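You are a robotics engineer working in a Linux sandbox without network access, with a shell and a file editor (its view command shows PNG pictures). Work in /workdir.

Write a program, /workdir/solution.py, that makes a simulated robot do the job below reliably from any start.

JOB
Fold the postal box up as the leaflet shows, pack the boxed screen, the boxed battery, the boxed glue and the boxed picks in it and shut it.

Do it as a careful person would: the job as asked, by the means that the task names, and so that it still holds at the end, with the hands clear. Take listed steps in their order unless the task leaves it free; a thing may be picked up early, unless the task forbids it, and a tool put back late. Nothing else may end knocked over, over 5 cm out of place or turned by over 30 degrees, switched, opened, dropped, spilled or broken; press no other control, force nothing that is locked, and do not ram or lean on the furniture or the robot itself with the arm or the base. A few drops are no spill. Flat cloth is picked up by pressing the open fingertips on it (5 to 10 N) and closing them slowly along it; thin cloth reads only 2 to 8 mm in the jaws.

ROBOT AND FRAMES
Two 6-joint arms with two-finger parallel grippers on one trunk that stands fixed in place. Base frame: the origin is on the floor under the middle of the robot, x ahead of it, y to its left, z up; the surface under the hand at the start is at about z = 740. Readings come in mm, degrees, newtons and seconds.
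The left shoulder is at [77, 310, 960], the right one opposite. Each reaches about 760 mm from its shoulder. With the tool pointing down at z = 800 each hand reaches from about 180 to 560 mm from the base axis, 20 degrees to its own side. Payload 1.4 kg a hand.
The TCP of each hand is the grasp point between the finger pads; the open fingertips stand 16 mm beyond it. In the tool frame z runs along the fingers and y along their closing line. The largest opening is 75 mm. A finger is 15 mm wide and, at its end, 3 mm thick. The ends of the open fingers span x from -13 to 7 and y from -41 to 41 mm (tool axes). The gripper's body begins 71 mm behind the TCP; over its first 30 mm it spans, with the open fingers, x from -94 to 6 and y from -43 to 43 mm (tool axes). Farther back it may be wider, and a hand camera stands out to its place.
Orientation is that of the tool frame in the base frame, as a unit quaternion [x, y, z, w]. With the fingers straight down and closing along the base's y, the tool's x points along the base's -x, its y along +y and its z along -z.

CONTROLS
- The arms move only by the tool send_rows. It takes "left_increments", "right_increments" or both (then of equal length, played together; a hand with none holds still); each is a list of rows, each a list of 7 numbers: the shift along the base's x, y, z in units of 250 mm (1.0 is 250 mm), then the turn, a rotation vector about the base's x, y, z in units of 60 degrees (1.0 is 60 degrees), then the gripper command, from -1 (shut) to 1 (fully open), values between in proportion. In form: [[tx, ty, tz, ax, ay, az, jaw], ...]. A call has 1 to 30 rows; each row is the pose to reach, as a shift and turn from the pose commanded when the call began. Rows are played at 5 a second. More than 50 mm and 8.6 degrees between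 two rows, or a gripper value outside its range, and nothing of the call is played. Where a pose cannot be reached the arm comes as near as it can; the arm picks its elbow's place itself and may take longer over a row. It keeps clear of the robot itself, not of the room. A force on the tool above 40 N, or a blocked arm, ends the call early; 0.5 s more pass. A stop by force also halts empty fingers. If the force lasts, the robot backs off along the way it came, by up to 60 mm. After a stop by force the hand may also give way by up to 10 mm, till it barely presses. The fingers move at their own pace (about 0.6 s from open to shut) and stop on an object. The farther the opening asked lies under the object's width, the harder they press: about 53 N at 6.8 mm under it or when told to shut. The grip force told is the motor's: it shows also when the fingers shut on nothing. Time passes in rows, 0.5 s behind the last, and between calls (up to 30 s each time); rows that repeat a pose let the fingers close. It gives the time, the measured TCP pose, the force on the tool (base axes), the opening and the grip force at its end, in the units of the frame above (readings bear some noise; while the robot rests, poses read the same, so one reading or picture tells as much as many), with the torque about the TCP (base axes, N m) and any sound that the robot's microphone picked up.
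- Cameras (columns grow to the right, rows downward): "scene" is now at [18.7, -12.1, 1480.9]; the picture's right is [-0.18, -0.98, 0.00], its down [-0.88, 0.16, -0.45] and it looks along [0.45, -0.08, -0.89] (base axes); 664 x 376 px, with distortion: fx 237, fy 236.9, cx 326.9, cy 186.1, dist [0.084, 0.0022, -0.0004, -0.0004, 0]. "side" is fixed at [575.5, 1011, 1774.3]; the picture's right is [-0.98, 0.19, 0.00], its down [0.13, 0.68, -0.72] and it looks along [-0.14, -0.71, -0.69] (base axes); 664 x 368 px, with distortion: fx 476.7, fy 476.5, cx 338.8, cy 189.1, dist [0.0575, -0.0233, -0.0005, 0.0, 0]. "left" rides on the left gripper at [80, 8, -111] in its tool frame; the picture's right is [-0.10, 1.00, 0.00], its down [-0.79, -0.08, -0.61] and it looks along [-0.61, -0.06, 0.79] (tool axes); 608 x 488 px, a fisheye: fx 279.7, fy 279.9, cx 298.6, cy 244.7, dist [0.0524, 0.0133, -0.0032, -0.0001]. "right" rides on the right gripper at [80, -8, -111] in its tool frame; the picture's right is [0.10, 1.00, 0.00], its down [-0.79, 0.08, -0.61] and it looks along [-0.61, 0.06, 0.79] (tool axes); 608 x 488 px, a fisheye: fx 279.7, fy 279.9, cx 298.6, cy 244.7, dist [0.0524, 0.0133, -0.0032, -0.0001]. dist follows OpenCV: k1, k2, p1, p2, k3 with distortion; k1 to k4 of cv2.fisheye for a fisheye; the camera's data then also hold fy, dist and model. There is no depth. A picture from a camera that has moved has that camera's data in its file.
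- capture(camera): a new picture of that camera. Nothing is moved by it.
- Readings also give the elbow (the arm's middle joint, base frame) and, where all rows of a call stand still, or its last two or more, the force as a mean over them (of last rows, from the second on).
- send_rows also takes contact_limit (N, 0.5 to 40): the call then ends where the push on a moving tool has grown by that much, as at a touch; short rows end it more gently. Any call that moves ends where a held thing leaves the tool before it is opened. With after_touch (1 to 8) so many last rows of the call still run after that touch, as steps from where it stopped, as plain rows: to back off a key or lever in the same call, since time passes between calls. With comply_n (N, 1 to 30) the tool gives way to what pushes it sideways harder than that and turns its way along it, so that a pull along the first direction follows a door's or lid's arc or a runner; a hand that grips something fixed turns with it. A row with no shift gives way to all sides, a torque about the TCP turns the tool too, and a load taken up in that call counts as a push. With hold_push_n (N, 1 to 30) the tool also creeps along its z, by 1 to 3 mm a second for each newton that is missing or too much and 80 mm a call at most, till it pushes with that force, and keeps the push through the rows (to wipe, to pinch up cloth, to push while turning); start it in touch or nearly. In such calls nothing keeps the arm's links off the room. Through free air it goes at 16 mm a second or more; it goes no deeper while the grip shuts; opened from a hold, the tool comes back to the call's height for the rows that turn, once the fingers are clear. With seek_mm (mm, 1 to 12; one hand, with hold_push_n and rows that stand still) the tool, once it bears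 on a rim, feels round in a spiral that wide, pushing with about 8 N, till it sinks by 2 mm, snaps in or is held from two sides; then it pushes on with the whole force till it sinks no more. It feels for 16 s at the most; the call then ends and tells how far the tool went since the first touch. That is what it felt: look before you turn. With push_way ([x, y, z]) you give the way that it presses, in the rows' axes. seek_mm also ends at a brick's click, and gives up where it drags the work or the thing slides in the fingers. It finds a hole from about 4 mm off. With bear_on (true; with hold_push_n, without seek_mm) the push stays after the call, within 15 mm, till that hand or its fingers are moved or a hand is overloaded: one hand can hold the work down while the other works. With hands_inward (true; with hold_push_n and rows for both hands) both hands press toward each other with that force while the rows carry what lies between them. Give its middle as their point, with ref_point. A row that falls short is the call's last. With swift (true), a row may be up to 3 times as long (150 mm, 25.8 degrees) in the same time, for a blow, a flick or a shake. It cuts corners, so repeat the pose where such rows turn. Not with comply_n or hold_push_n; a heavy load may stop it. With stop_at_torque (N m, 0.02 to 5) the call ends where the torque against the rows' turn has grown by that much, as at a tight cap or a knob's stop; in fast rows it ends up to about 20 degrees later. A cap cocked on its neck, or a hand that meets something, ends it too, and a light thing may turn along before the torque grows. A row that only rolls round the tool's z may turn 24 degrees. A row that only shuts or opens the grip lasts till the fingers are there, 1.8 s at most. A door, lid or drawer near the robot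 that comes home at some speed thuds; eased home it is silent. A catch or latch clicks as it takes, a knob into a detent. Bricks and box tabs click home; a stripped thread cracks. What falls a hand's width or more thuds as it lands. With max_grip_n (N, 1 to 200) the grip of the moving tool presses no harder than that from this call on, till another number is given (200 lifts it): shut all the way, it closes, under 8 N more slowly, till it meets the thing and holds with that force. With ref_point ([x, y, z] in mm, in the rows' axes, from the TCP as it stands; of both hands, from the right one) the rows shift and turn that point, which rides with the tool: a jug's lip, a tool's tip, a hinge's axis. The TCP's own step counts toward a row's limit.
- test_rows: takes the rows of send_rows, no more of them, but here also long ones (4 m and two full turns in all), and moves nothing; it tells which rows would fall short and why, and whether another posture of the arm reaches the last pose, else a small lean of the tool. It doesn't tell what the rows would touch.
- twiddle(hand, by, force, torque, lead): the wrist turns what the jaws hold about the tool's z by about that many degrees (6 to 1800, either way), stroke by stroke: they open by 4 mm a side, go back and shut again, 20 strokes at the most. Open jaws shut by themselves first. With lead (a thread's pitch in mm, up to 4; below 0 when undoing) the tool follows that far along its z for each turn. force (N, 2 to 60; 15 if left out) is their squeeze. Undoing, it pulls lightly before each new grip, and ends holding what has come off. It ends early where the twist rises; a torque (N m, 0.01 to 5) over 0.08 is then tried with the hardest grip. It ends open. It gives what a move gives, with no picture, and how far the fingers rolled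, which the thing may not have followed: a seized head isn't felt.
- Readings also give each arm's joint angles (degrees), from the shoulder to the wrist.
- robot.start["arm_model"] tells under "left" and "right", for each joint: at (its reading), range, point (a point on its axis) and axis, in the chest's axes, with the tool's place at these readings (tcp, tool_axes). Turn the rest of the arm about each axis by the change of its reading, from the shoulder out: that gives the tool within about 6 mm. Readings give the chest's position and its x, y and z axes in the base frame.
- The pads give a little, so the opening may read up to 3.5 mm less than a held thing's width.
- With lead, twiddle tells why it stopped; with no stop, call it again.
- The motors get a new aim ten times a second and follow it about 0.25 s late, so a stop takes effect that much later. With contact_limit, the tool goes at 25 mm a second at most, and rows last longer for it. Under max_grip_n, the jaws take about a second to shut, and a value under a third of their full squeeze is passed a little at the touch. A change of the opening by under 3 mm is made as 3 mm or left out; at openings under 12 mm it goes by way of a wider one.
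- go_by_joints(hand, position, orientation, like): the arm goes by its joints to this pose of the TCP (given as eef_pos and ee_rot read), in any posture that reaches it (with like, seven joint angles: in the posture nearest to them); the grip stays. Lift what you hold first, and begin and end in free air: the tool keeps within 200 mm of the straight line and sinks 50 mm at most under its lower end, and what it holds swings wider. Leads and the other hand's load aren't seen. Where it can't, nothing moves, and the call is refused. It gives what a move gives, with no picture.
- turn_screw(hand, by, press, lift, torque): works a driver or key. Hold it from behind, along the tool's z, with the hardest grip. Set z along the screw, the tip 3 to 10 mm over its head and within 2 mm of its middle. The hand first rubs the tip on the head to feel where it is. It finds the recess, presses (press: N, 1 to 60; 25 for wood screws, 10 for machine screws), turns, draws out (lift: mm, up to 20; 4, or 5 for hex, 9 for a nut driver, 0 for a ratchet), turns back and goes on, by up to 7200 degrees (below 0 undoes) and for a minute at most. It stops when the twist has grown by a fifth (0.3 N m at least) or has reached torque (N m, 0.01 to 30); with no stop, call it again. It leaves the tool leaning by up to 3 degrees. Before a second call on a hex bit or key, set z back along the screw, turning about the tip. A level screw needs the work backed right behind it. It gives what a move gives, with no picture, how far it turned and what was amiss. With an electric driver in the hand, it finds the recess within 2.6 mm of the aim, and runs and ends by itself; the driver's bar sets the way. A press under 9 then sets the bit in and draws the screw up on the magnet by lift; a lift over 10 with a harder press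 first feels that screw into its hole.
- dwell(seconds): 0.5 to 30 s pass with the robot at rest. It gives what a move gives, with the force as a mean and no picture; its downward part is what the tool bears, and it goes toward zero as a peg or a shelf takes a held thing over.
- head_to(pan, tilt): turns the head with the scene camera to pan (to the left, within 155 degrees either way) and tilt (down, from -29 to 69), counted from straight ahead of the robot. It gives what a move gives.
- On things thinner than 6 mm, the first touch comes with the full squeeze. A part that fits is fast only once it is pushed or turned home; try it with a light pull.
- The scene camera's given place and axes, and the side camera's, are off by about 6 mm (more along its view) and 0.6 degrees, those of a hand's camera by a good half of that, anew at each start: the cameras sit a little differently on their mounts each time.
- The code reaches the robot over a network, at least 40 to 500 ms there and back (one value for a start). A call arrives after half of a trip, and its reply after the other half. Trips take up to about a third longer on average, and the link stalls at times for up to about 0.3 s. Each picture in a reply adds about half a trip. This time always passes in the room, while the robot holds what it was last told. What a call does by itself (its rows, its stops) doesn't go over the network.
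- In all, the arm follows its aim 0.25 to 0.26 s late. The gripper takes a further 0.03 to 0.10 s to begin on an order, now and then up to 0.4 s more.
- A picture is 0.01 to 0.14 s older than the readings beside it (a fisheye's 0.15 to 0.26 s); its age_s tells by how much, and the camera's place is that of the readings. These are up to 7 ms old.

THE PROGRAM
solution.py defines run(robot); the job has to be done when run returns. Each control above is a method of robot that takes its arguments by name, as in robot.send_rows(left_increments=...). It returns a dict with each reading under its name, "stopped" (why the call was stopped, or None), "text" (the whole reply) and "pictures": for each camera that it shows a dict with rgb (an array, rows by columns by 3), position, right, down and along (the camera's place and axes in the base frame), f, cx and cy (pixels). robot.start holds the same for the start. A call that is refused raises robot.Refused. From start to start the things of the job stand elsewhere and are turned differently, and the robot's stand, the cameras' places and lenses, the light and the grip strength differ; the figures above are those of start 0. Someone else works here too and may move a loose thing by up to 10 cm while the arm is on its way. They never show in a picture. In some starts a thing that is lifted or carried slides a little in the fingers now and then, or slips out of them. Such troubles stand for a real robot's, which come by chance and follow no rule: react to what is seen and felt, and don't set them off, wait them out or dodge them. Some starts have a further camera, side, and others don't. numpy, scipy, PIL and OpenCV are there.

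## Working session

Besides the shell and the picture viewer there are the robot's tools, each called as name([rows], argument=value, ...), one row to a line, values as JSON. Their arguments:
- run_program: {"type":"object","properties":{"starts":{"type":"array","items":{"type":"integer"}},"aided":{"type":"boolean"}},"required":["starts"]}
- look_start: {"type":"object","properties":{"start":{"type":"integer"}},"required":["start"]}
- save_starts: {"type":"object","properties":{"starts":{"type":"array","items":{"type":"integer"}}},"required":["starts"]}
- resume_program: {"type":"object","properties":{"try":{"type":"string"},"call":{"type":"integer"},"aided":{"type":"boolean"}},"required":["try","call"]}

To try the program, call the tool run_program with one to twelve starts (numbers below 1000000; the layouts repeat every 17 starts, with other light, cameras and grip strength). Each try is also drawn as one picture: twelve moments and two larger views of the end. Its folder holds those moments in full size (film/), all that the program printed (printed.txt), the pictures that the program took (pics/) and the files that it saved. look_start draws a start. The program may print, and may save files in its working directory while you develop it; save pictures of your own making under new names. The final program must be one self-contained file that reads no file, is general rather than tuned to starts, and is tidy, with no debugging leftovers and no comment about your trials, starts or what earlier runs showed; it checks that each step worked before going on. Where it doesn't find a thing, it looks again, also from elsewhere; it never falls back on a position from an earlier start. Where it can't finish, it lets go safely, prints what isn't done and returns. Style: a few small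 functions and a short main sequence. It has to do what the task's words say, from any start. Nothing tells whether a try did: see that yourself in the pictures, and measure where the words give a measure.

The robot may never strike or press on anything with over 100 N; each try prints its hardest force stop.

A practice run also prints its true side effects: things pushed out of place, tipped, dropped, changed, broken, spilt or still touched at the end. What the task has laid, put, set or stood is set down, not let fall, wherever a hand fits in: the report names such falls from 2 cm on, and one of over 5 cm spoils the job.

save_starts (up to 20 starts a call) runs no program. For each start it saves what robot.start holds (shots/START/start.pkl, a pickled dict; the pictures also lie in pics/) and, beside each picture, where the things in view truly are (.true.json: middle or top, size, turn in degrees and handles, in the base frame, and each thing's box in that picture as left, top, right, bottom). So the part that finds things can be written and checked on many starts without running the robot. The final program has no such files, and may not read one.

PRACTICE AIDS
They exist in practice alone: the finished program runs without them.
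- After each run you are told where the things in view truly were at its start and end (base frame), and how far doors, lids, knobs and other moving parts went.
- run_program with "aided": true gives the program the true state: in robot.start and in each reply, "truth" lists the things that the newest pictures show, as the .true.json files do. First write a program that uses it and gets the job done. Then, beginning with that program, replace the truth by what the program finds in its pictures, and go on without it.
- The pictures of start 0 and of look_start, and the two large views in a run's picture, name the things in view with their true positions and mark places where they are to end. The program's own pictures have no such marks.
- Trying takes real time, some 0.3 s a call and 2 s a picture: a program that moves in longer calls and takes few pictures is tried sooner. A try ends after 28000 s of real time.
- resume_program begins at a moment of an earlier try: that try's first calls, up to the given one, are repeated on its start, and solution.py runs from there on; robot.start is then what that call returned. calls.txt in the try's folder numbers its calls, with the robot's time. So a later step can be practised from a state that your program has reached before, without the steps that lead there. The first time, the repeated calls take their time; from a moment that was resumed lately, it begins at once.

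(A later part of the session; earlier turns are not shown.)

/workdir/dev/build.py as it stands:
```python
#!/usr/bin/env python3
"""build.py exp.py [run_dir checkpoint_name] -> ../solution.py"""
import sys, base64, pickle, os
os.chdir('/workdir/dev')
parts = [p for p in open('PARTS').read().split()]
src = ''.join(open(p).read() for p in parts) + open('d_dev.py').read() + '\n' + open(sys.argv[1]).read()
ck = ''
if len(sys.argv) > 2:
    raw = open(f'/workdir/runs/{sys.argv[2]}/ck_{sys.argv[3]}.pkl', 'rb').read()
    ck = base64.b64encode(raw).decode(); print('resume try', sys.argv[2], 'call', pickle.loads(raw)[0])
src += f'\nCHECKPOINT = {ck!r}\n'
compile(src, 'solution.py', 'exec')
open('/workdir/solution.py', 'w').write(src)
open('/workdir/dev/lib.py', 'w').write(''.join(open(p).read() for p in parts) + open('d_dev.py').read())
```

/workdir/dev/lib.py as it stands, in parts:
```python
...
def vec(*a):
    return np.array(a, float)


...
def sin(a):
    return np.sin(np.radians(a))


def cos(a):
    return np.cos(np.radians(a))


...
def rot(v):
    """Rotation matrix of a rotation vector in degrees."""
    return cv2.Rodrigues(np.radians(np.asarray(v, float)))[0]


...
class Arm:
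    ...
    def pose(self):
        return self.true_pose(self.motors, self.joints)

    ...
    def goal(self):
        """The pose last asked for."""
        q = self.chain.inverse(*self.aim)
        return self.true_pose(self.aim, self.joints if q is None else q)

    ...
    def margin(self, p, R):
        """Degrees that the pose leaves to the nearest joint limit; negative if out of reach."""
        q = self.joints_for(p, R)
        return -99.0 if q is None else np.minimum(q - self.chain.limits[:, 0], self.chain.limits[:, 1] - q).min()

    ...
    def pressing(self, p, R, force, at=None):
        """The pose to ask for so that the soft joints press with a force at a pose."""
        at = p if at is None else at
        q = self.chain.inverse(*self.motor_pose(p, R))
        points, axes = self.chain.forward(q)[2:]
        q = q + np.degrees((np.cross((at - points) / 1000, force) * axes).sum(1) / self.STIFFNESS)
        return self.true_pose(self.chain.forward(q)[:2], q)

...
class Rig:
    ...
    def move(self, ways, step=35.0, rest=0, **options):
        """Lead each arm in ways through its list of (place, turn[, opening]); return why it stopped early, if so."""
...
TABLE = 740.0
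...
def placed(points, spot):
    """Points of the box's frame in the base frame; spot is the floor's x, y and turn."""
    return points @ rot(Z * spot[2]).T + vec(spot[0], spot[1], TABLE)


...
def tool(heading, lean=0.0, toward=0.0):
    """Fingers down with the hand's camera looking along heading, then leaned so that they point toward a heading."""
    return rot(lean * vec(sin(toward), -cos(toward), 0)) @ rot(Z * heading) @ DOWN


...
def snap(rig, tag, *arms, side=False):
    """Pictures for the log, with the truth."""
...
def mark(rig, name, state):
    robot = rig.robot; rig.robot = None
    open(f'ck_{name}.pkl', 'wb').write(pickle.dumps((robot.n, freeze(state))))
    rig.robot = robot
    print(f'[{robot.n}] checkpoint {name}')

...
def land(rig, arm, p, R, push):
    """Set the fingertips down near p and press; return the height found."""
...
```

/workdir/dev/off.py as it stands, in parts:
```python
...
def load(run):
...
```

resume_program(try="008_start3", call=37, aided=true)

```text
start 3: the program ran to its end; ended at 218 s after 57 calls; force stops 0; side effects: none; picture: runs/018_start3/film.png
truly, at the start (base frame, mm): postal box middle [392.0, 3.0, 741.0], turned -178.0 degrees; boxed screen middle [368.0, 476.0, 749.0], turned -108.0 degrees; postal box inside top [392.0, 1.0, 743.0], turned -178.0 degrees; boxed battery middle [463.0, 255.0, 749.0], turned -101.0 degrees; boxed glue middle [468.0, -470.0, 750.0], turned 94.0 degrees; boxed picks middle [319.0, -384.0, 748.0], turned 47.0 degrees; postal box right back ear middle [270.0, -106.0, 741.0], turned to 0.0 degrees (shut 90.0, open 0.0); postal box right lid wing middle [283.0, -210.0, 741.0], turned to 0.0 degrees (shut 90.0, open 0.0); postal box back wall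 middle [395.0, -103.0, 741.0], turned to -0.0 degrees (shut 90.0, open 0.0); postal box lid middle [399.0, -203.0, 741.0], turned to 0.0 degrees (shut 90.0, open 0.0); postal box right side middle [266.0, -1.0, 741.0], turned to 0.0 degrees (shut 90.0, open 0.0); postal box lid flap middle [402.0, -299.0, 741.0], turned to 0.0 degrees (shut 90.0, open 0.0); postal box left lid wing middle [514.0, -202.0, 741.0], turned to 0.0 degrees (shut 90.0, open 0.0); postal box left back ear middle [521.0, -98.0, 741.0], turned to 0.0 degrees (shut 90.0, open 0.0); postal box right front ear middle [262.0, 106.0, 741.0], turned to -0.0 degrees (shut 90.0, open 0.0); postal box left side middle [517.0, 7.0, 741.0], turned to 0.0 degrees (shut 90.0, open 0.0)
truly, at the end (base frame, mm): postal box middle [403.0, 4.0, 742.0], turned -177.0 degrees; boxed screen middle [368.0, 476.0, 749.0], turned -108.0 degrees; postal box inside top [403.0, 2.0, 743.0], turned -177.0 degrees; boxed battery middle [463.0, 255.0, 749.0], turned -101.0 degrees; boxed glue middle [468.0, -470.0, 750.0], turned 94.0 degrees; boxed picks middle [319.0, -384.0, 748.0], turned 47.0 degrees; postal box right side middle [279.0, -3.0, 749.0], turned to 18.9 degrees (shut 90.0, open 0.0); postal box right front ear middle [273.0, 104.0, 749.0], turned to -0.0 degrees (shut 90.0, open 0.0); postal box right back ear middle [285.0, -108.0, 749.0], turned to 0.0 degrees (shut 90.0, open 0.0); postal box front wall middle [397.0, 110.0, 742.0], turned to 0.3 degrees (shut 90.0, open 0.0); postal box back wall middle [409.0, -102.0, 742.0], turned to -0.0 degrees (shut 90.0, open 0.0); postal box wall top middle [395.0, 137.0, 742.0], turned to -0.0 degrees (shut 90.0, open 0.0); postal box inner wall middle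 [394.0, 164.0, 742.0], turned to -0.0 degrees (shut 90.0, open 0.0); postal box right lid wing middle [300.0, -212.0, 742.0], turned to 0.4 degrees (shut 90.0, open 0.0); postal box left side middle [528.0, 11.0, 742.0], turned to 0.1 degrees (shut 90.0, open 0.0); postal box lid middle [415.0, -202.0, 742.0], turned to 0.0 degrees (shut 90.0, open 0.0)
truly, parts that move: postal box right back ear turns from 90 (shut) to 0 (open) degrees: 0 at the start, 0 to 0 on the way, 0 at the end; postal box right lid wing turns from 90 (shut) to 0 (open) degrees: 0 at the start, 0 to 0.4 on the way, 0.4 at the end; postal box back wall turns from 90 (shut) to 0 (open) degrees: -0 at the start, -0 to 0.8 on the way, -0 at the end; postal box lid turns from 90 (shut) to 0 (open) degrees: 0 at the start, 0 to 0 on the way, 0 at the end; postal box right side turns from 90 (shut) to 0 (open) degrees: 0 at the start, 0 to 53.1 on the way, 18.9 at the end; postal box lid flap turns from 90 (shut) to 0 (open) degrees: 0 at the start, 0 to 0 on the way, 0 at the end; postal box left lid wing turns from 90 (shut) to 0 (open) degrees: 0 at the start, 0 to 0 on the way, 0 at the end; postal box left back ear turns from 90 (shut) to 0 (open) degrees: 0 at the start, 0 to 0 on the way, 0 at the end
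```

```bash
cd /workdir/dev && ./lg; python3 vw.py . 7 0.7 160,110,440,300 l40-120
```

```text
018_start3
   [41] stopped: stopped in row 6 (left hand): the force 
left land [-1.2  0.5 -1.4] free 0.4 [-1.1  0.1  8.3]
[ 0.3 -1.  24.3] 52.5 11.4 [0.09, -0.24, 0.02] [45] shut: box [389.0, 3.0, 741.0] -178 t0 
18 [-0.1  0.1 -2.6] [-0.5  0.6 21.9] 51.4 11.8 [0.0, -0.62, -0.01] [47] lift: box [389.0, 3.0, 741.0] -178 t0 Sr=23
[49] open: box [389.0, 3.0, 741.0] -178 t0 Sr=6
[-1.7  0.3 -1.9] [-1.7 -0.5 21.5] 51.5 14.3 [0.07, -0.56, -0.07] [51] shut: box [389.0, 3.0, 741.0] -178 t0 Sr=10
35 [-0.2 -0.3 -3.8] [-0.7  0.1 15.6] 44.2 1.5 [0.14, -0.28, 0.07] [53] lift: box [391.0, 3.0, 741.0] -178 t0 Sr=42
[55] open: box [391.0, 3.0, 742.0] -178 t0 Sr=12
[-8.   9.  -1.1] [ 0.3  0.1 21. ] 44.5 11.3 [0.06, -0.4, 0.0] [57] shut: box [390.0, 3.0, 742.0] -178 t0 Sr=11
35 [-4.5  8.1 -1.6] [-1.9  2.9 16.7] 43.0 11.5 [0.01, -0.29, -0.01] [59] lift: box [390.0, 3.0, 741.0] -178 t0 Sr=47
[61] open: box [390.0, 3.0, 742.0] -178 t0 Sr=18
[-7.3  8.4 -1.2] [-1.4  0.3 21.8] 44.5 12.6 [-0.02, -0.48, 0.0] [63] shut: box [389.0, 3.0, 742.0] -178 t0 Sr=18
35 [-4.2  7.4 -2.3] [-0.1  1.4 17.1] 43.0 12.1 [0.05, -0.24, 0.04] [65] lift: box [389.0, 3.0, 741.0] -178 t0 Sr=53
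[67] open: box [389.0, 2.0, 742.0] -178 t0 Sr=20
[-8.4  7.8 -1.1] [-1.8  1.2 23. ] 44.0 11.8 [-0.06, -0.49, -0.02] [69] shut: box [388.0, 2.0, 742.0] -178 t0 Sr=20
0 [-4.3  0.7 12.2] 42.6 11.0 [0.0, -0.19, 0.01] [71] over: box [398.0, 3.0, 742.0] -177 t0 Sr=23
[73] open: box [398.0, 3.0, 742.0] -177 t0 Sr=20
10 [-4.   0.2 14.1] 39.0 15.0 [-0.05, -0.29, 0.01] [75] over: box [402.0, 4.0, 741.0] -177 t0 Sr=33
[77] open: box [402.0, 4.0, 742.0] -177 t0 Sr=20
20 [-3.  -0.4 16.6] 37.4 15.0 [-0.2, -0.34, -0.12] [79] over: box [403.0, 4.0, 741.0] -177 t0 Sr=44
[81] open: box [403.0, 4.0, 742.0] -177 t0 Sr=11
28 [-1.5 -0.7 17.8] 38.2 16.3 [-0.15, -0.37, -0.15] [83] over: box [403.0, 4.0, 741.0] -177 t0 Sr=42
[85] open: box [403.0, 4.0, 746.0] -177 t3 B=1 Sr=9
[88] wait: box [403.0, 4.0, 742.0] -177 t0 Sr=19
[90] wait: box [403.0, 4.0, 742.0] -177 t0 Sr=19
[92] wait: box [403.0, 4.0, 742.0] -177 t0 Sr=19
[92] checkpoint near
[94] end: box [403.0, 4.0, 742.0] -177 t0 Sr=19
24 (532, 1372, 3)
```

View /tmp/a.png

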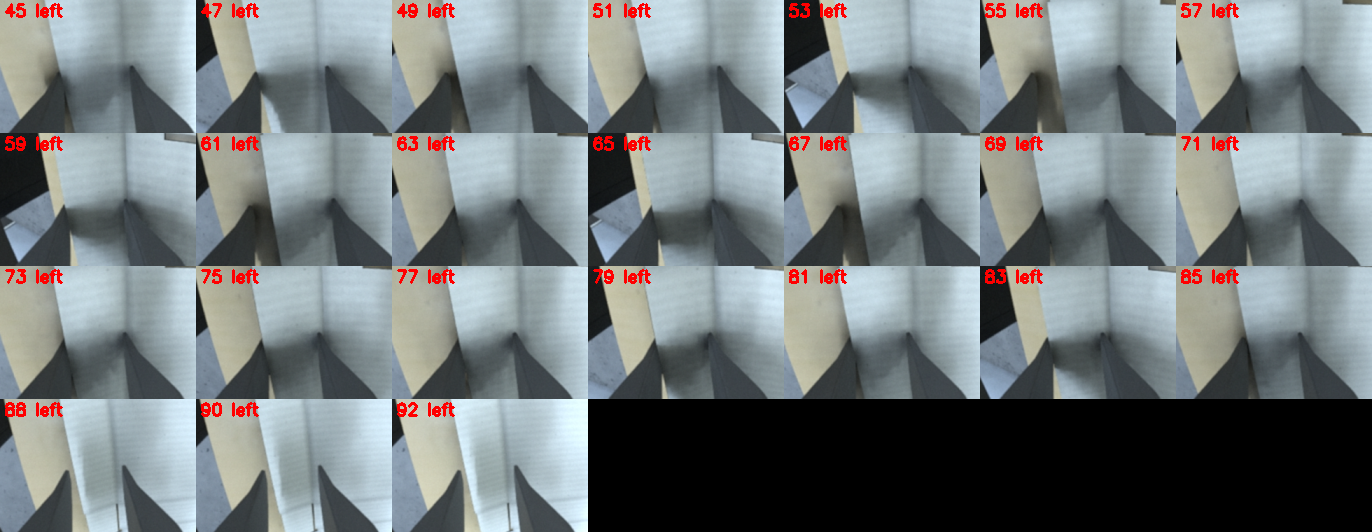

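```bash
cd /workdir/dev && cat > e12.py <<'EOF'
def main(robot, state):
    rig, spot = state; rig.robot = robot
    spot = spot + [11, 1, 1]
    L, Rr = rig.arms
    B = lambda *p: placed(vec(*p), spot)
    D = lambda *p: rot(Z * spot[2]) @ vec(*p)
    Rh = tool(60, 25, 100)
    Rl = tool(-90, 15, 0)
    v = -40
    rig.move({L: [(B(158, v, 70), Rl, 0)], Rr: [(vec(330, -250, 900), tool(45), 0), (B(10, 40, 50), Rh)]})
    zh = land(rig, Rr, B(10, 40, 3), Rh, 25) - TABLE
    rig.move({L: [(B(158, v, 4), Rl)]})
    def at(th, n=0):
        p = B(101.3 + 49.7 * cos(th) + 2 * sin(th) + 3.5, v, 1.5 + 49.7 * sin(th) - 14)
        return L.pressing(p, Rl, D(-n * cos(th) - 3 * sin(th), 0, -n * sin(th) + 3 * cos(th)))
    last = 20
    for top in (45, 60, 75, 90, 105, 120, 135):
        rig.move({L: [at(th, 5 if th < 50 else 0) for th in range(last, top + 1, 5)]}, step=8, rest=3)
        print(top, L.pose[0] - L.goal[0], robot.last['left_mean force'], Rr.force, end=' '); snap(rig, 'in', L)
        back = [at(th) for th in range(top, max(20, top - 50) - 1, -5)]
        rig.move({L: back + [(back[-1][0] + D(35, 0, 0), Rl)]}, step=8, rest=3)
        print('   ', robot.last['left_mean force'], end=' '); snap(rig, 'out', L)
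        last = max(20, top - 50)
    for t in (2, 10, 30):
        rig.robot.dwell(seconds=t); snap(rig, 'wait', L)
    mark(rig, 'near', (rig, spot))
    snap(rig, 'end', None, side=True)
EOF
python3 build.py e12.py 018_start3 near
```

```text
resume try 018_start3 call 92
```

resume_program(try="018_start3", call=92, aided=true)

```text
start 3: the program ran to its end; ended at 228 s after 5 calls; force stops 0; side effects: kit box is still touched; picture: runs/019_start3/film.png
truly, at the start (base frame, mm): postal box middle [392.0, 3.0, 741.0], turned -178.0 degrees; boxed screen middle [368.0, 476.0, 749.0], turned -108.0 degrees; postal box inside top [392.0, 1.0, 743.0], turned -178.0 degrees; boxed battery middle [463.0, 255.0, 749.0], turned -101.0 degrees; boxed glue middle [468.0, -470.0, 750.0], turned 94.0 degrees; boxed picks middle [319.0, -384.0, 748.0], turned 47.0 degrees; postal box right back ear middle [270.0, -106.0, 741.0], turned to 0.0 degrees (shut 90.0, open 0.0); postal box right lid wing middle [283.0, -210.0, 741.0], turned to 0.0 degrees (shut 90.0, open 0.0); postal box back wall middle [395.0, -103.0, 741.0], turned to -0.0 degrees (shut 90.0, open 0.0); postal box lid middle [399.0, -203.0, 741.0], turned to 0.0 degrees (shut 90.0, open 0.0); postal box right side middle [266.0, -1.0, 741.0], turned to 0.0 degrees (shut 90.0, open 0.0); postal box lid flap middle [402.0, -299.0, 741.0], turned to 0.0 degrees (shut 90.0, open 0.0); postal box left lid wing middle [514.0, -202.0, 741.0], turned to 0.0 degrees (shut 90.0, open 0.0); postal box left back ear middle [521.0, -98.0, 741.0], turned to 0.0 degrees (shut 90.0, open 0.0); postal box right front ear middle [262.0, 106.0, 741.0], turned to -0.0 degrees (shut 90.0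, open 0.0); postal box left side middle [517.0, 7.0, 741.0], turned to 0.0 degrees (shut 90.0, open 0.0)
truly, at the end (base frame, mm): postal box middle [403.0, 4.0, 741.0], turned -177.0 degrees; boxed screen middle [368.0, 476.0, 749.0], turned -108.0 degrees; postal box inside top [403.0, 2.0, 743.0], turned -177.0 degrees; boxed battery middle [463.0, 255.0, 749.0], turned -101.0 degrees; boxed glue middle [468.0, -470.0, 750.0], turned 94.0 degrees; boxed picks middle [319.0, -384.0, 748.0], turned 47.0 degrees; postal box back wall middle [409.0, -102.0, 741.0], turned to 0.0 degrees (shut 90.0, open 0.0); postal box right side middle [279.0, -3.0, 749.0], turned to 18.9 degrees (shut 90.0, open 0.0); postal box right front ear middle [273.0, 104.0, 749.0], turned to -0.0 degrees (shut 90.0, open 0.0); postal box right back ear middle [285.0, -108.0, 749.0], turned to 0.0 degrees (shut 90.0, open 0.0); postal box left side middle [528.0, 11.0, 742.0], turned to 0.1 degrees (shut 90.0, open 0.0); postal box left back ear middle [534.0, -94.0, 742.0], turned to 0.0 degrees (shut 90.0, open 0.0); postal box front wall middle [397.0, 110.0, 742.0], turned to 0.3 degrees (shut 90.0, open 0.0); postal box lid middle [415.0, -202.0, 742.0], turned to -0.0 degrees (shut 90.0, open 0.0); postal box wall top middle [395.0, 137.0, 742.0], turned to -0.0 degrees (shut 90.0, open 0.0); postal box right lid wing middle [300.0, -212.0, 742.0], turned to 0.4 degrees (shut 90.0, open 0.0)
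truly, parts that move: postal box right back ear turns from 90 (shut) to 0 (open) degrees: 0 at the start, 0 to 0 on the way, 0 at the end; postal box right lid wing turns from 90 (shut) to 0 (open) degrees: 0 at the start, 0 to 0.4 on the way, 0.4 at the end; postal box back wall turns from 90 (shut) to 0 (open) degrees: -0 at the start, -0 to 0.8 on the way, 0 at the end; postal box lid turns from 90 (shut) to 0 (open) degrees: 0 at the start, 0 to 0 on the way, -0 at the end; postal box right side turns from 90 (shut) to 0 (open) degrees: 0 at the start, 0 to 53.1 on the way, 18.9 at the end; postal box lid flap turns from 90 (shut) to 0 (open) degrees: 0 at the start, 0 to 0 on the way, 0 at the end; postal box left lid wing turns from 90 (shut) to 0 (open) degrees: 0 at the start, 0 to 0 on the way, 0 at the end; postal box left back ear turns from 90 (shut) to 0 (open) degrees: 0 at the start, 0 to 0 on the way, 0 at the end
```

```bash
cd /workdir/dev && ./lg
```

```text
019_start3
   [95] stopped: stopped in row 4 (right hand): the force
right land [-2.5 -4.7 -2.5] free 0.4 [-1.  -1.4 27.6]
   [97] left hand out of reach, approached as far as the arm can row 2 (row 2: the arm would meet the robot's body; short by 31.0 mm and 0.0 degrees)
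Traceback (most recent call last):
  File "solution.py", line 573, in run
    main(tap, thaw(state))
    ~~~~^^^^^^^^^^^^^^^^^^
  File "solution.py", line 611, in main
    rig.move({L: [(B(158, v, 4), Rl)]})
    ~~~~~~~~^^^^^^^^^^^^^^^^^^^^^^^^^^^
  File "solution.py", line 231, in move
    stopped = self.play({arm: t[k:k + size] for arm, t in tracks.items()}, options)
  File "solution.py", line 246, in play
    raise Halt('an arm is in the way of the robot itself')
<run_path>.Halt: an arm is in the way of the robot itself
```

```bash
cd /workdir/dev && sed -i 's/Rl = tool(-90, 15, 0)/Rl = tool(-90, 6, 0)/' e12.py && sed -i 's/D(35, 0, 0)/D(min(35, 158 - 104 - 49.7 * cos(max(20, top - 50))), 0, 0)/' e12.py && python3 build.py e12.py 018_start3 near
```

```text
resume try 018_start3 call 92
```

resume_program(try="018_start3", call=92, aided=true)

```text
start 3: the program ran to its end; ended at 348 s after 41 calls; force stops 0; side effects: kit box is still touched; picture: runs/020_start3/film.png
truly, at the start (base frame, mm): postal box middle [392.0, 3.0, 741.0], turned -178.0 degrees; boxed screen middle [368.0, 476.0, 749.0], turned -108.0 degrees; postal box inside top [392.0, 1.0, 743.0], turned -178.0 degrees; boxed battery middle [463.0, 255.0, 749.0], turned -101.0 degrees; boxed glue middle [468.0, -470.0, 750.0], turned 94.0 degrees; boxed picks middle [319.0, -384.0, 748.0], turned 47.0 degrees; postal box right back ear middle [270.0, -106.0, 741.0], turned to 0.0 degrees (shut 90.0, open 0.0); postal box right lid wing middle [283.0, -210.0, 741.0], turned to 0.0 degrees (shut 90.0, open 0.0); postal box back wall middle [395.0, -103.0, 741.0], turned to -0.0 degrees (shut 90.0, open 0.0); postal box lid middle [399.0, -203.0, 741.0],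 turned to 0.0 degrees (shut 90.0, open 0.0); postal box right side middle [266.0, -1.0, 741.0], turned to 0.0 degrees (shut 90.0, open 0.0); postal box lid flap middle [402.0, -299.0, 741.0], turned to 0.0 degrees (shut 90.0, open 0.0); postal box left lid wing middle [514.0, -202.0, 741.0], turned to 0.0 degrees (shut 90.0, open 0.0); postal box left back ear middle [521.0, -98.0, 741.0], turned to 0.0 degrees (shut 90.0, open 0.0); postal box right front ear middle [262.0, 106.0, 741.0], turned to -0.0 degrees (shut 90.0, open 0.0); postal box left side middle [517.0, 7.0, 741.0], turned to 0.0 degrees (shut 90.0, open 0.0)
truly, at the end (base frame, mm): postal box middle [404.0, 4.0, 741.0], turned -177.0 degrees; boxed screen middle [368.0, 476.0, 749.0], turned -108.0 degrees; postal box inside top [404.0, 3.0, 743.0], turned -177.0 degrees; boxed battery middle [463.0, 255.0, 749.0], turned -101.0 degrees; boxed glue middle [468.0, -470.0, 750.0], turned 94.0 degrees; boxed picks middle [319.0, -384.0, 748.0], turned 47.0 degrees; postal box right side middle [297.0, -1.0, 765.0], turned to 76.5 degrees (shut 90.0, open 0.0); postal box back wall middle [410.0, -101.0, 741.0], turned to 0.0 degrees (shut 90.0, open 0.0); postal box right front ear middle [290.0, 106.0, 765.0], turned to -1.1 degrees (shut 90.0, open 0.0); postal box right back ear middle [302.0, -107.0, 765.0], turned to -1.1 degrees (shut 90.0, open 0.0); postal box left side middle [529.0, 11.0, 742.0], turned to 0.1 degrees (shut 90.0, open 0.0); postal box left back ear middle [535.0, -94.0, 742.0], turned to 0.0 degrees (shut 90.0, open 0.0); postal box front wall middle [398.0, 110.0, 742.0], turned to 0.1 degrees (shut 90.0, open 0.0); postal box lid middle [415.0, -202.0, 742.0], turned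 to -0.0 degrees (shut 90.0, open 0.0); postal box wall top middle [396.0, 137.0, 742.0], turned to -0.0 degrees (shut 90.0, open 0.0); postal box inner wall middle [395.0, 164.0, 742.0], turned to -0.0 degrees (shut 90.0, open 0.0)
truly, parts that move: postal box right back ear turns from 90 (shut) to 0 (open) degrees: 0 at the start, -5.1 to 0 on the way, -1.1 at the end; postal box right lid wing turns from 90 (shut) to 0 (open) degrees: 0 at the start, 0 to 0.4 on the way, 0.4 at the end; postal box back wall turns from 90 (shut) to 0 (open) degrees: -0 at the start, -0 to -0 on the way, 0 at the end; postal box lid turns from 90 (shut) to 0 (open) degrees: 0 at the start, 0 to 0 on the way, -0 at the end; postal box right side turns from 90 (shut) to 0 (open) degrees: 0 at the start, 0 to 137 on the way, 76.5 at the end; postal box lid flap turns from 90 (shut) to 0 (open) degrees: 0 at the start, 0 to 0 on the way, 0 at the end; postal box left lid wing turns from 90 (shut) to 0 (open) degrees: 0 at the start, 0 to 0 on the way, 0 at the end; postal box left back ear turns from 90 (shut) to 0 (open) degrees: 0 at the start, 0 to 0 on the way, 0 at the end
```

```bash
cd /workdir/dev && ./lg
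```

```text
020_start3
   [95] stopped: stopped in row 4 (right hand): the force
right land [-1.8 -4.6 -2.5] free 0.6 [-0.7 -1.  29. ]
45 [-16.2   3.9  -3.7] [-4.58, -0.23, -0.26] [-0.6 -0.5 27. ] [99] in: box [403.0, 4.0, 741.0] -177 t0 Sr=36
    [0.35, -1.15, -0.72] [101] out: box [403.0, 4.0, 741.0] -177 t0 Sr=22
60 [-11.3   1.2  -4. ] [-3.56, -0.5, -1.65] [ 0.2 -0.7 27.1] [103] in: box [403.0, 4.0, 741.0] -177 t0 Sr=49
    [0.1, -0.44, 0.04] [105] out: box [403.0, 4.0, 741.0] -177 t0 Sr=22
75 [-12.3   1.3  -0.8] [-4.17, 0.6, -1.17] [ 0.2 -1.2 27.1] [107] in: box [403.0, 4.0, 741.0] -177 t0 Sr=65
    [-0.09, 0.54, 0.31] [109] out: box [403.0, 4.0, 741.0] -177 t0 Sr=31
90 [-14.4   1.8  -0.4] [-5.37, -0.13, 6.31] [ 1.6 -1.1 27.3] [111] in: box [404.0, 4.0, 741.0] -177 t0 Sr=79
    [-0.02, -0.06, -0.31] [113] out: box [404.0, 4.0, 741.0] -177 t0 Sr=42
105 [-12.4   1.8  -0.5] [-4.72, 0.38, 2.01] [-0.1 -2.7 27.5] [115] in: box [404.0, 4.0, 741.0] -177 t0 Sr=97
    [0.35, -0.67, -0.33] [117] out: box [404.0, 4.0, 741.0] -177 t0 Sr=52
120 [-10.7   3.    1.1] [-4.21, 0.65, 2.64] [ 0.5 -1.1 27.2] [119] in: box [404.0, 4.0, 741.0] -177 t0 Sr=118
    [0.33, -0.82, -0.32] [121] out: box [404.0, 4.0, 741.0] -177 t0 Sr=64
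135 [-8.8  2.   3.2] [-4.27, -0.64, 7.16] [-0.1 -1.4 26.3] [123] in: box [404.0, 4.0, 741.0] -177 t0 EBr=-5 EFr=-5 Sr=137
    [0.46, -1.39, -0.3] [125] out: box [404.0, 4.0, 741.0] -177 t0 EBr=-1 EFr=-1 Sr=76
[127] wait: box [404.0, 4.0, 741.0] -177 t0 EBr=-1 EFr=-1 Sr=76
[129] wait: box [404.0, 4.0, 741.0] -177 t0 EBr=-1 EFr=-1 Sr=76
[131] wait: box [404.0, 4.0, 741.0] -177 t0 EBr=-1 EFr=-1 Sr=76
[131] checkpoint near
[133] end: box [404.0, 4.0, 741.0] -177 t0 EBr=-1 EFr=-1 Sr=76
```

```bash
cd /workdir/dev
cat > e13.py <<'EOF'
def main(robot, state):
    rig, spot = state; rig.robot = robot
    L, Rr = rig.arms
    B = lambda *p: placed(vec(*p), spot)
    D = lambda *p: rot(Z * spot[2]) @ vec(*p)
    Rl = tool(-90, 12, -70)
    v = -45
    def at(th, r=38):
        p = B(101.3 + r * cos(th) + 3 * sin(th), v, 1.5 + r * sin(th) - 2 * cos(th))
        return L.pressing(p, Rl, D(-5 * sin(th), 0, 5 * cos(th)))
    for top, wait in ((137, 0), (137, 30), (150, 0), (165, 0), (178, 0)):
        rig.move({L: [at(th) for th in np.linspace(70, top, 10)]}, step=8, rest=3)
        print(top, L.pose[0] - L.goal[0], robot.last.get('left_mean force'), Rr.force, end=' '); snap(rig, 'in', L)
        if wait: robot.dwell(seconds=wait); print(L.force, end=' '); snap(rig, 'in', L)
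        rig.move({L: [at(th) for th in np.linspace(top, 60, 10)] + [(B(135, v, 34), Rl)]}, step=8, rest=3)
        print('   ', end=' '); snap(rig, 'out', L)
    mark(rig, 'near', (rig, spot))
    Rl = tool(-90, 0, 0)
    def at(th, r=38):
        p = B(101.3 + r * cos(th) - 3 * sin(th), v, 1.5 + r * sin(th) + 2 * cos(th))
        return L.pressing(p, Rl, -D(-5 * sin(th), 0, 5 * cos(th)))
    rig.move({L: [(B(135, v, 70), Rl), (B(70, v, 70), Rl), (B(70, v, 35), Rl)]})
    for top in (75, 60, 45, 20, 3):
        rig.move({L: [at(th) for th in np.linspace(110, top, 10)]}, step=8, rest=3)
        print(top, L.pose[0] - L.goal[0], robot.last.get('left_mean force'), Rr.force, end=' '); snap(rig, 'in', L)
        rig.move({L: [at(th) for th in np.linspace(top, 120, 10)] + [(B(70, v, 35), Rl)]}, step=8, rest=3)
        print('   ', end=' '); snap(rig, 'out', L)
EOF
python3 build.py e13.py 020_start3 near
```

```text
resume try 020_start3 call 131
```

resume_program(try="020_start3", call=131, aided=true)

```text
start 3: the program ran to its end; ended at 434 s after 23 calls; force stops 0; side effects: kit box is still touched; picture: runs/021_start3/film.png
truly, at the start (base frame, mm): postal box middle [392.0, 3.0, 741.0], turned -178.0 degrees; boxed screen middle [368.0, 476.0, 749.0], turned -108.0 degrees; postal box inside top [392.0, 1.0, 743.0], turned -178.0 degrees; boxed battery middle [463.0, 255.0, 749.0], turned -101.0 degrees; boxed glue middle [468.0, -470.0, 750.0], turned 94.0 degrees; boxed picks middle [319.0, -384.0, 748.0], turned 47.0 degrees; postal box right back ear middle [270.0, -106.0, 741.0], turned to 0.0 degrees (shut 90.0, open 0.0); postal box right lid wing middle [283.0, -210.0, 741.0], turned to 0.0 degrees (shut 90.0, open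 0.0); postal box back wall middle [395.0, -103.0, 741.0], turned to -0.0 degrees (shut 90.0, open 0.0); postal box lid middle [399.0, -203.0, 741.0], turned to 0.0 degrees (shut 90.0, open 0.0); postal box right side middle [266.0, -1.0, 741.0], turned to 0.0 degrees (shut 90.0, open 0.0); postal box lid flap middle [402.0, -299.0, 741.0], turned to 0.0 degrees (shut 90.0, open 0.0); postal box left lid wing middle [514.0, -202.0, 741.0], turned to 0.0 degrees (shut 90.0, open 0.0); postal box left back ear middle [521.0, -98.0, 741.0], turned to 0.0 degrees (shut 90.0, open 0.0); postal box right front ear middle [262.0, 106.0, 741.0], turned to -0.0 degrees (shut 90.0, open 0.0); postal box left side middle [517.0, 7.0, 741.0], turned to 0.0 degrees (shut 90.0, open 0.0)
truly, at the end (base frame, mm): postal box middle [404.0, 5.0, 741.0], turned -177.0 degrees; boxed screen middle [368.0, 476.0, 749.0], turned -108.0 degrees; postal box inside top [404.0, 3.0, 743.0], turned -177.0 degrees; boxed battery middle [463.0, 255.0, 749.0], turned -101.0 degrees; boxed glue middle [468.0, -470.0, 750.0], turned 94.0 degrees; boxed picks middle [319.0, -384.0, 748.0], turned 47.0 degrees; postal box back wall middle [410.0, -101.0, 741.0], turned to 0.0 degrees (shut 90.0, open 0.0); postal box right side middle [305.0, -1.0, 766.0], turned to 94.7 degrees (shut 90.0, open 0.0); postal box right front ear middle [280.0, 98.0, 767.0], turned to -41.9 degrees (shut 90.0, open 0.0); postal box right back ear middle [292.0, -100.0, 767.0], turned to -41.9 degrees (shut 90.0, open 0.0); postal box front wall middle [398.0, 110.0, 742.0], turned to 0.1 degrees (shut 90.0, open 0.0); postal box left side middle [529.0, 11.0, 742.0], turned to 0.1 degrees (shut 90.0, open 0.0);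 postal box left back ear middle [535.0, -94.0, 742.0], turned to 0.0 degrees (shut 90.0, open 0.0); postal box wall top middle [397.0, 138.0, 742.0], turned to -0.0 degrees (shut 90.0, open 0.0); postal box lid middle [415.0, -201.0, 741.0], turned to -0.0 degrees (shut 90.0, open 0.0); postal box inner wall middle [395.0, 164.0, 742.0], turned to -0.0 degrees (shut 90.0, open 0.0)
truly, parts that move: postal box right back ear turns from 90 (shut) to 0 (open) degrees: 0 at the start, -78.9 to 0 on the way, -41.9 at the end; postal box right lid wing turns from 90 (shut) to 0 (open) degrees: 0 at the start, 0 to 0.4 on the way, 0.4 at the end; postal box back wall turns from 90 (shut) to 0 (open) degrees: -0 at the start, -0 to -0 on the way, 0 at the end; postal box lid turns from 90 (shut) to 0 (open) degrees: 0 at the start, 0 to 0 on the way, -0 at the end; postal box right side turns from 90 (shut) to 0 (open) degrees: 0 at the start, 0 to 161.6 on the way, 94.7 at the end; postal box lid flap turns from 90 (shut) to 0 (open) degrees: 0 at the start, 0 to 0 on the way, 0 at the end; postal box left lid wing turns from 90 (shut) to 0 (open) degrees: 0 at the start, 0 to 0 on the way, 0 at the end; postal box left back ear turns from 90 (shut) to 0 (open) degrees: 0 at the start, 0 to 0 on the way, 0 at the end
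```

```bash
cd /workdir/dev && ./lg
```

```text
021_start3
137 [-5.6 -1.2  2.1] [-3.48, 0.46, 4.89] [ 0.1 -0.6 25.9] [133] in: box [404.0, 4.0, 741.0] -177 t0 EBr=-3 EFr=-3 Sr=136
    [135] out: box [404.0, 4.0, 741.0] -177 t0 EBr=-1 EFr=-1 Sr=79
137 [-6.4 -0.6  1.4] [-3.0, 0.9, 5.03] [ 0.9 -0.1 26. ] [137] in: box [404.0, 4.0, 741.0] -177 t0 EBr=-3 EFr=-3 Sr=136
[-3.1  1.2  5.8] [139] in: box [404.0, 5.0, 741.0] -177 t0 EBr=-4 EFr=-4 Sr=137
    [141] out: box [404.0, 5.0, 741.0] -177 t0 EBr=-1 EFr=-1 Sr=81
150 [-3.4 -1.3  4.8] [-3.6, 0.18, 13.76] [ 0.1 -0.6 27.8] [143] in: box [404.0, 5.0, 741.0] -177 t0 EBr=-21 EFr=-22 Sr=144
    [145] out: box [404.0, 5.0, 741.0] -177 t0 EBr=-8 EFr=-8 Sr=84
165 [ 1.  -2.9  7.1] [-3.68, 0.03, 23.61] [-0.7 -0.9 28.2] [147] in: box [404.0, 5.0, 741.0] -177 t0 EBr=-70 EFr=-70 Sr=158
    [149] out: box [404.0, 5.0, 741.0] -177 t0 EBr=-35 EFr=-35 Sr=91
178 [ 5.5 -4.5 10.8] [-3.33, -0.18, 26.89] [ 0.2 -0.9 27.3] [151] in: box [404.0, 5.0, 741.0] -177 t0 EBr=-79 EFr=-79 Sr=162
    [153] out: box [404.0, 5.0, 741.0] -177 t0 EBr=-42 EFr=-42 Sr=95
[153] checkpoint near
   [154] left hand out of reach, approached as far as the arm can row 4 (row 4: the arm would meet the other arm; short by 20.0 mm and 0.0 degrees)
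   [154] the left forearm leant on something, up to 4 N 
Traceback (most recent call last):
  File "solution.py", line 573, in run
    main(tap, thaw(state))
    ~~~~^^^^^^^^^^^^^^^^^^
  File "solution.py", line 621, in main
    rig.move({L: [(B(135, v, 70), Rl), (B(70, v, 70), Rl), (B(70, v, 35), Rl)]})
    ~~~~~~~~^^^^^^^^^^^^^^^^^^^^^^^^^^^^^^^^^^^^^^^^^^^^^^^^^^^^^^^^^^^^^^^^^^^^
  File "solution.py", line 231, in move
    stopped = self.play({arm: t[k:k + size] for arm, t in tracks.items()}, options)
  File "solution.py", line 246, in play
    raise Halt('an arm is in the way of the robot itself')
<run_path>.Halt: an arm is in the way of the robot itself
```

```bash
cd /workdir/dev
cat > e14.py <<'EOF'
import re
def probe(rig, arm, poses):
    rows = arm.rows([(p, R, 0) for p, R in poses])
    rep = rig.robot.test_rows(**{arm.hand + '_increments': rows})
    return rep
def main(robot, state):
    rig, spot = state; rig.robot = robot
    L, Rr = rig.arms
    for a in rig.arms: a.errors = np.zeros(21)
    rig.move({L: [(vec(330, 250, 900), tool(-45), 0)]})
    first = True
    for y in (0, 120, 230):
        for head, lean, toward in ((-90, 0, 0), (-90, 15, 0), (-90, 30, 0), (-45, 0, 0), (0, 0, 0), (-90, 25, -90), (-130, 0, 0)):
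            out = []
            for z in (745, 790, 870):
                R = tool(head, lean, toward)
                xs = np.arange(380, 149, -10)
                ps = [(vec(x, y, z), R) for x in xs]
                ps = [q for q in ps if L.margin(*q) > 1]
                if not ps: out.append(None); continue
                rep = probe(rig, L, ps)
                if first: print(rep); first = False
                m = re.search(r'row (\d+)[^:]*: ([^;]*)', rep['text'])
                out.append((int(ps[int(m[1]) - 1][0][0]), m[2][-14:]) if m else ('ok', int(ps[-1][0][0])))
            print(y, head, lean, toward, out)
EOF
python3 build.py e14.py 008_start3 cal
```

```text
resume try 008_start3 call 37
```

resume_program(try="008_start3", call=37)

```text
start 3: the program ran to its end; ended at 118 s after 64 calls; force stops 0; side effects: none; picture: runs/022_start3/film.png
truly, at the start (base frame, mm): postal box middle [392.0, 3.0, 741.0], turned -178.0 degrees; boxed screen middle [368.0, 476.0, 749.0], turned -108.0 degrees; postal box inside top [392.0, 1.0, 743.0], turned -178.0 degrees; boxed battery middle [463.0, 255.0, 749.0], turned -101.0 degrees; boxed glue middle [468.0, -470.0, 750.0], turned 94.0 degrees; boxed picks middle [319.0, -384.0, 748.0], turned 47.0 degrees; postal box right back ear middle [270.0, -106.0, 741.0], turned to 0.0 degrees (shut 90.0, open 0.0); postal box right lid wing middle [283.0, -210.0, 741.0], turned to 0.0 degrees (shut 90.0, open 0.0); postal box back wall middle [395.0, -103.0, 741.0], turned to -0.0 degrees (shut 90.0, open 0.0); postal box lid middle [399.0, -203.0, 741.0], turned to 0.0 degrees (shut 90.0, open 0.0); postal box right side middle [266.0, -1.0, 741.0], turned to 0.0 degrees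 (shut 90.0, open 0.0); postal box lid flap middle [402.0, -299.0, 741.0], turned to 0.0 degrees (shut 90.0, open 0.0); postal box left lid wing middle [514.0, -202.0, 741.0], turned to 0.0 degrees (shut 90.0, open 0.0); postal box left back ear middle [521.0, -98.0, 741.0], turned to 0.0 degrees (shut 90.0, open 0.0); postal box right front ear middle [262.0, 106.0, 741.0], turned to -0.0 degrees (shut 90.0, open 0.0); postal box left side middle [517.0, 7.0, 741.0], turned to 0.0 degrees (shut 90.0, open 0.0)
truly, at the end (base frame, mm): postal box middle [392.0, 3.0, 741.0], turned -178.0 degrees; boxed screen middle [368.0, 476.0, 749.0], turned -108.0 degrees; postal box inside top [392.0, 1.0, 743.0], turned -178.0 degrees; boxed battery middle [463.0, 255.0, 749.0], turned -101.0 degrees; boxed glue middle [468.0, -470.0, 750.0], turned 94.0 degrees; boxed picks middle [319.0, -384.0, 748.0], turned 47.0 degrees; postal box inner wall middle [386.0, 163.0, 741.0], turned to 0.0 degrees (shut 90.0, open 0.0); postal box wall top middle [387.0, 136.0, 741.0], turned to -0.0 degrees (shut 90.0, open 0.0); postal box front wall middle [388.0, 109.0, 741.0], turned to -0.0 degrees (shut 90.0, open 0.0); postal box right front ear middle [262.0, 106.0, 741.0], turned to -0.0 degrees (shut 90.0, open 0.0); postal box left front ear middle [513.0, 115.0, 741.0], turned to -0.0 degrees (shut 90.0, open 0.0); postal box right side middle [266.0, -1.0, 741.0], turned to 0.0 degrees (shut 90.0, open 0.0); postal box lid flap middle [402.0, -299.0, 741.0], turned to 0.0 degrees (shut 90.0, open 0.0); postal box left side middle [517.0, 7.0, 741.0], turned to 0.0 degrees (shut 90.0, open 0.0); postal box right lid wing middle [283.0, -210.0, 741.0], turned to 0.0 degrees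 (shut 90.0, open 0.0); postal box lid middle [399.0, -203.0, 741.0], turned to 0.0 degrees (shut 90.0, open 0.0)
truly, parts that move: postal box right back ear turns from 90 (shut) to 0 (open) degrees: 0 at the start, 0 to 0 on the way, 0 at the end; postal box right lid wing turns from 90 (shut) to 0 (open) degrees: 0 at the start, 0 to 0 on the way, 0 at the end; postal box back wall turns from 90 (shut) to 0 (open) degrees: -0 at the start, -0 to -0 on the way, -0 at the end; postal box lid turns from 90 (shut) to 0 (open) degrees: 0 at the start, 0 to 0 on the way, 0 at the end; postal box right side turns from 90 (shut) to 0 (open) degrees: 0 at the start, 0 to 0 on the way, 0 at the end; postal box lid flap turns from 90 (shut) to 0 (open) degrees: 0 at the start, 0 to 0 on the way, 0 at the end; postal box left lid wing turns from 90 (shut) to 0 (open) degrees: 0 at the start, 0 to 0 on the way, 0 at the end; postal box left back ear turns from 90 (shut) to 0 (open) degrees: 0 at the start, 0 to 0 on the way, 0 at the end
```

```bash
cd /workdir/dev && W=700 ./lg; python3 -c "
import pickle;s=pickle.load(open('../shots/3/start.pkl','rb'));print(s['arm_model']['left']['range'])"
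```

```text
022_start3
{'stopped': None, 'text': "left hand would fall short: row 19, 20, 21, 22, 23, 24 (row 19: the arm would meet the robot's body; short by 8.0 mm and 0.0 degrees; no clear posture reaches the last pose from here)", 'left hand would fall short': "row 19, 20, 21, 22, 23, 24 (row 19: the arm would meet the robot's body; short by 8.0 mm and 0.0 degrees; no clear posture reaches the last pose from here)", 'pictures': {}}
0 -90 0 0 [(200, "e robot's body"), (180, "e robot's body"), ('ok', 150)]
0 -90 15 0 [(220, "e robot's body"), (210, "e robot's body"), ('ok', 150)]
0 -90 30 0 [(250, "e robot's body"), (240, "e robot's body"), ('ok', 150)]
0 -45 0 0 [(190, "e robot's body"), (180, "e robot's body"), ('ok', 150)]
0 0 0 0 [(160, "e robot's body"), (160, "e robot's body"), ('ok', 150)]
0 -90 25 -90 [(200, "e robot's body"), (180, "e robot's body"), ('ok', 150)]
0 -130 0 0 [(250, "e robot's body"), (230, "e robot's body"), ('ok', 150)]
120 -90 0 0 [(200, "e robot's body"), (180, "e robot's body"), ('ok', 150)]
120 -90 15 0 [(220, "e robot's body"), (210, "e robot's body"), ('ok', 150)]
120 -90 30 0 [(250, "e robot's body"), (240, "e robot's body"), ('ok', 150)]
120 -45 0 0 [(190, "e robot's body"), (180, "e robot's body"), ('ok', 150)]
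120 0 0 0 [(160, "e robot's body"), (160, "e robot's body"), ('ok', 150)]
120 -90 25 -90 [(200, "e robot's body"), (180, "e robot's body"), ('ok', 150)]
120 -130 0 0 [(250, "e robot's body"), (230, "e robot's body"), ('ok', 150)]
230 -90 0 0 [(200, "e robot's body"), (180, "e robot's body"), ('ok', 150)]
230 -90 15 0 [(220, "e robot's body"), (210, "e robot's body"), ('ok', 150)]
230 -90 30 0 [(250, "e robot's body"), (240, "e robot's body"), (180, "e robot's body")]
230 -45 0 0 [(190, "e robot's body"), (180, "e robot's body"), (180, "e robot's body")]
230 0 0 0 [(190, "e robot's body"), (180, "e robot's body"), ('ok', 150)]
230 -90 25 -90 [(200, "e robot's body"), (180, "e robot's body"), (150, "e robot's body")]
230 -130 0 0 [(250, "e robot's body"), (230, "e robot's body"), ('ok', 150)]
[[-148.0, 173.0], [-88.0, 118.0], [0.0, 0.0], [2.0, 175.0], [-88.0, 88.0], [2.0, 178.0], [-118.0, 118.0]]
```

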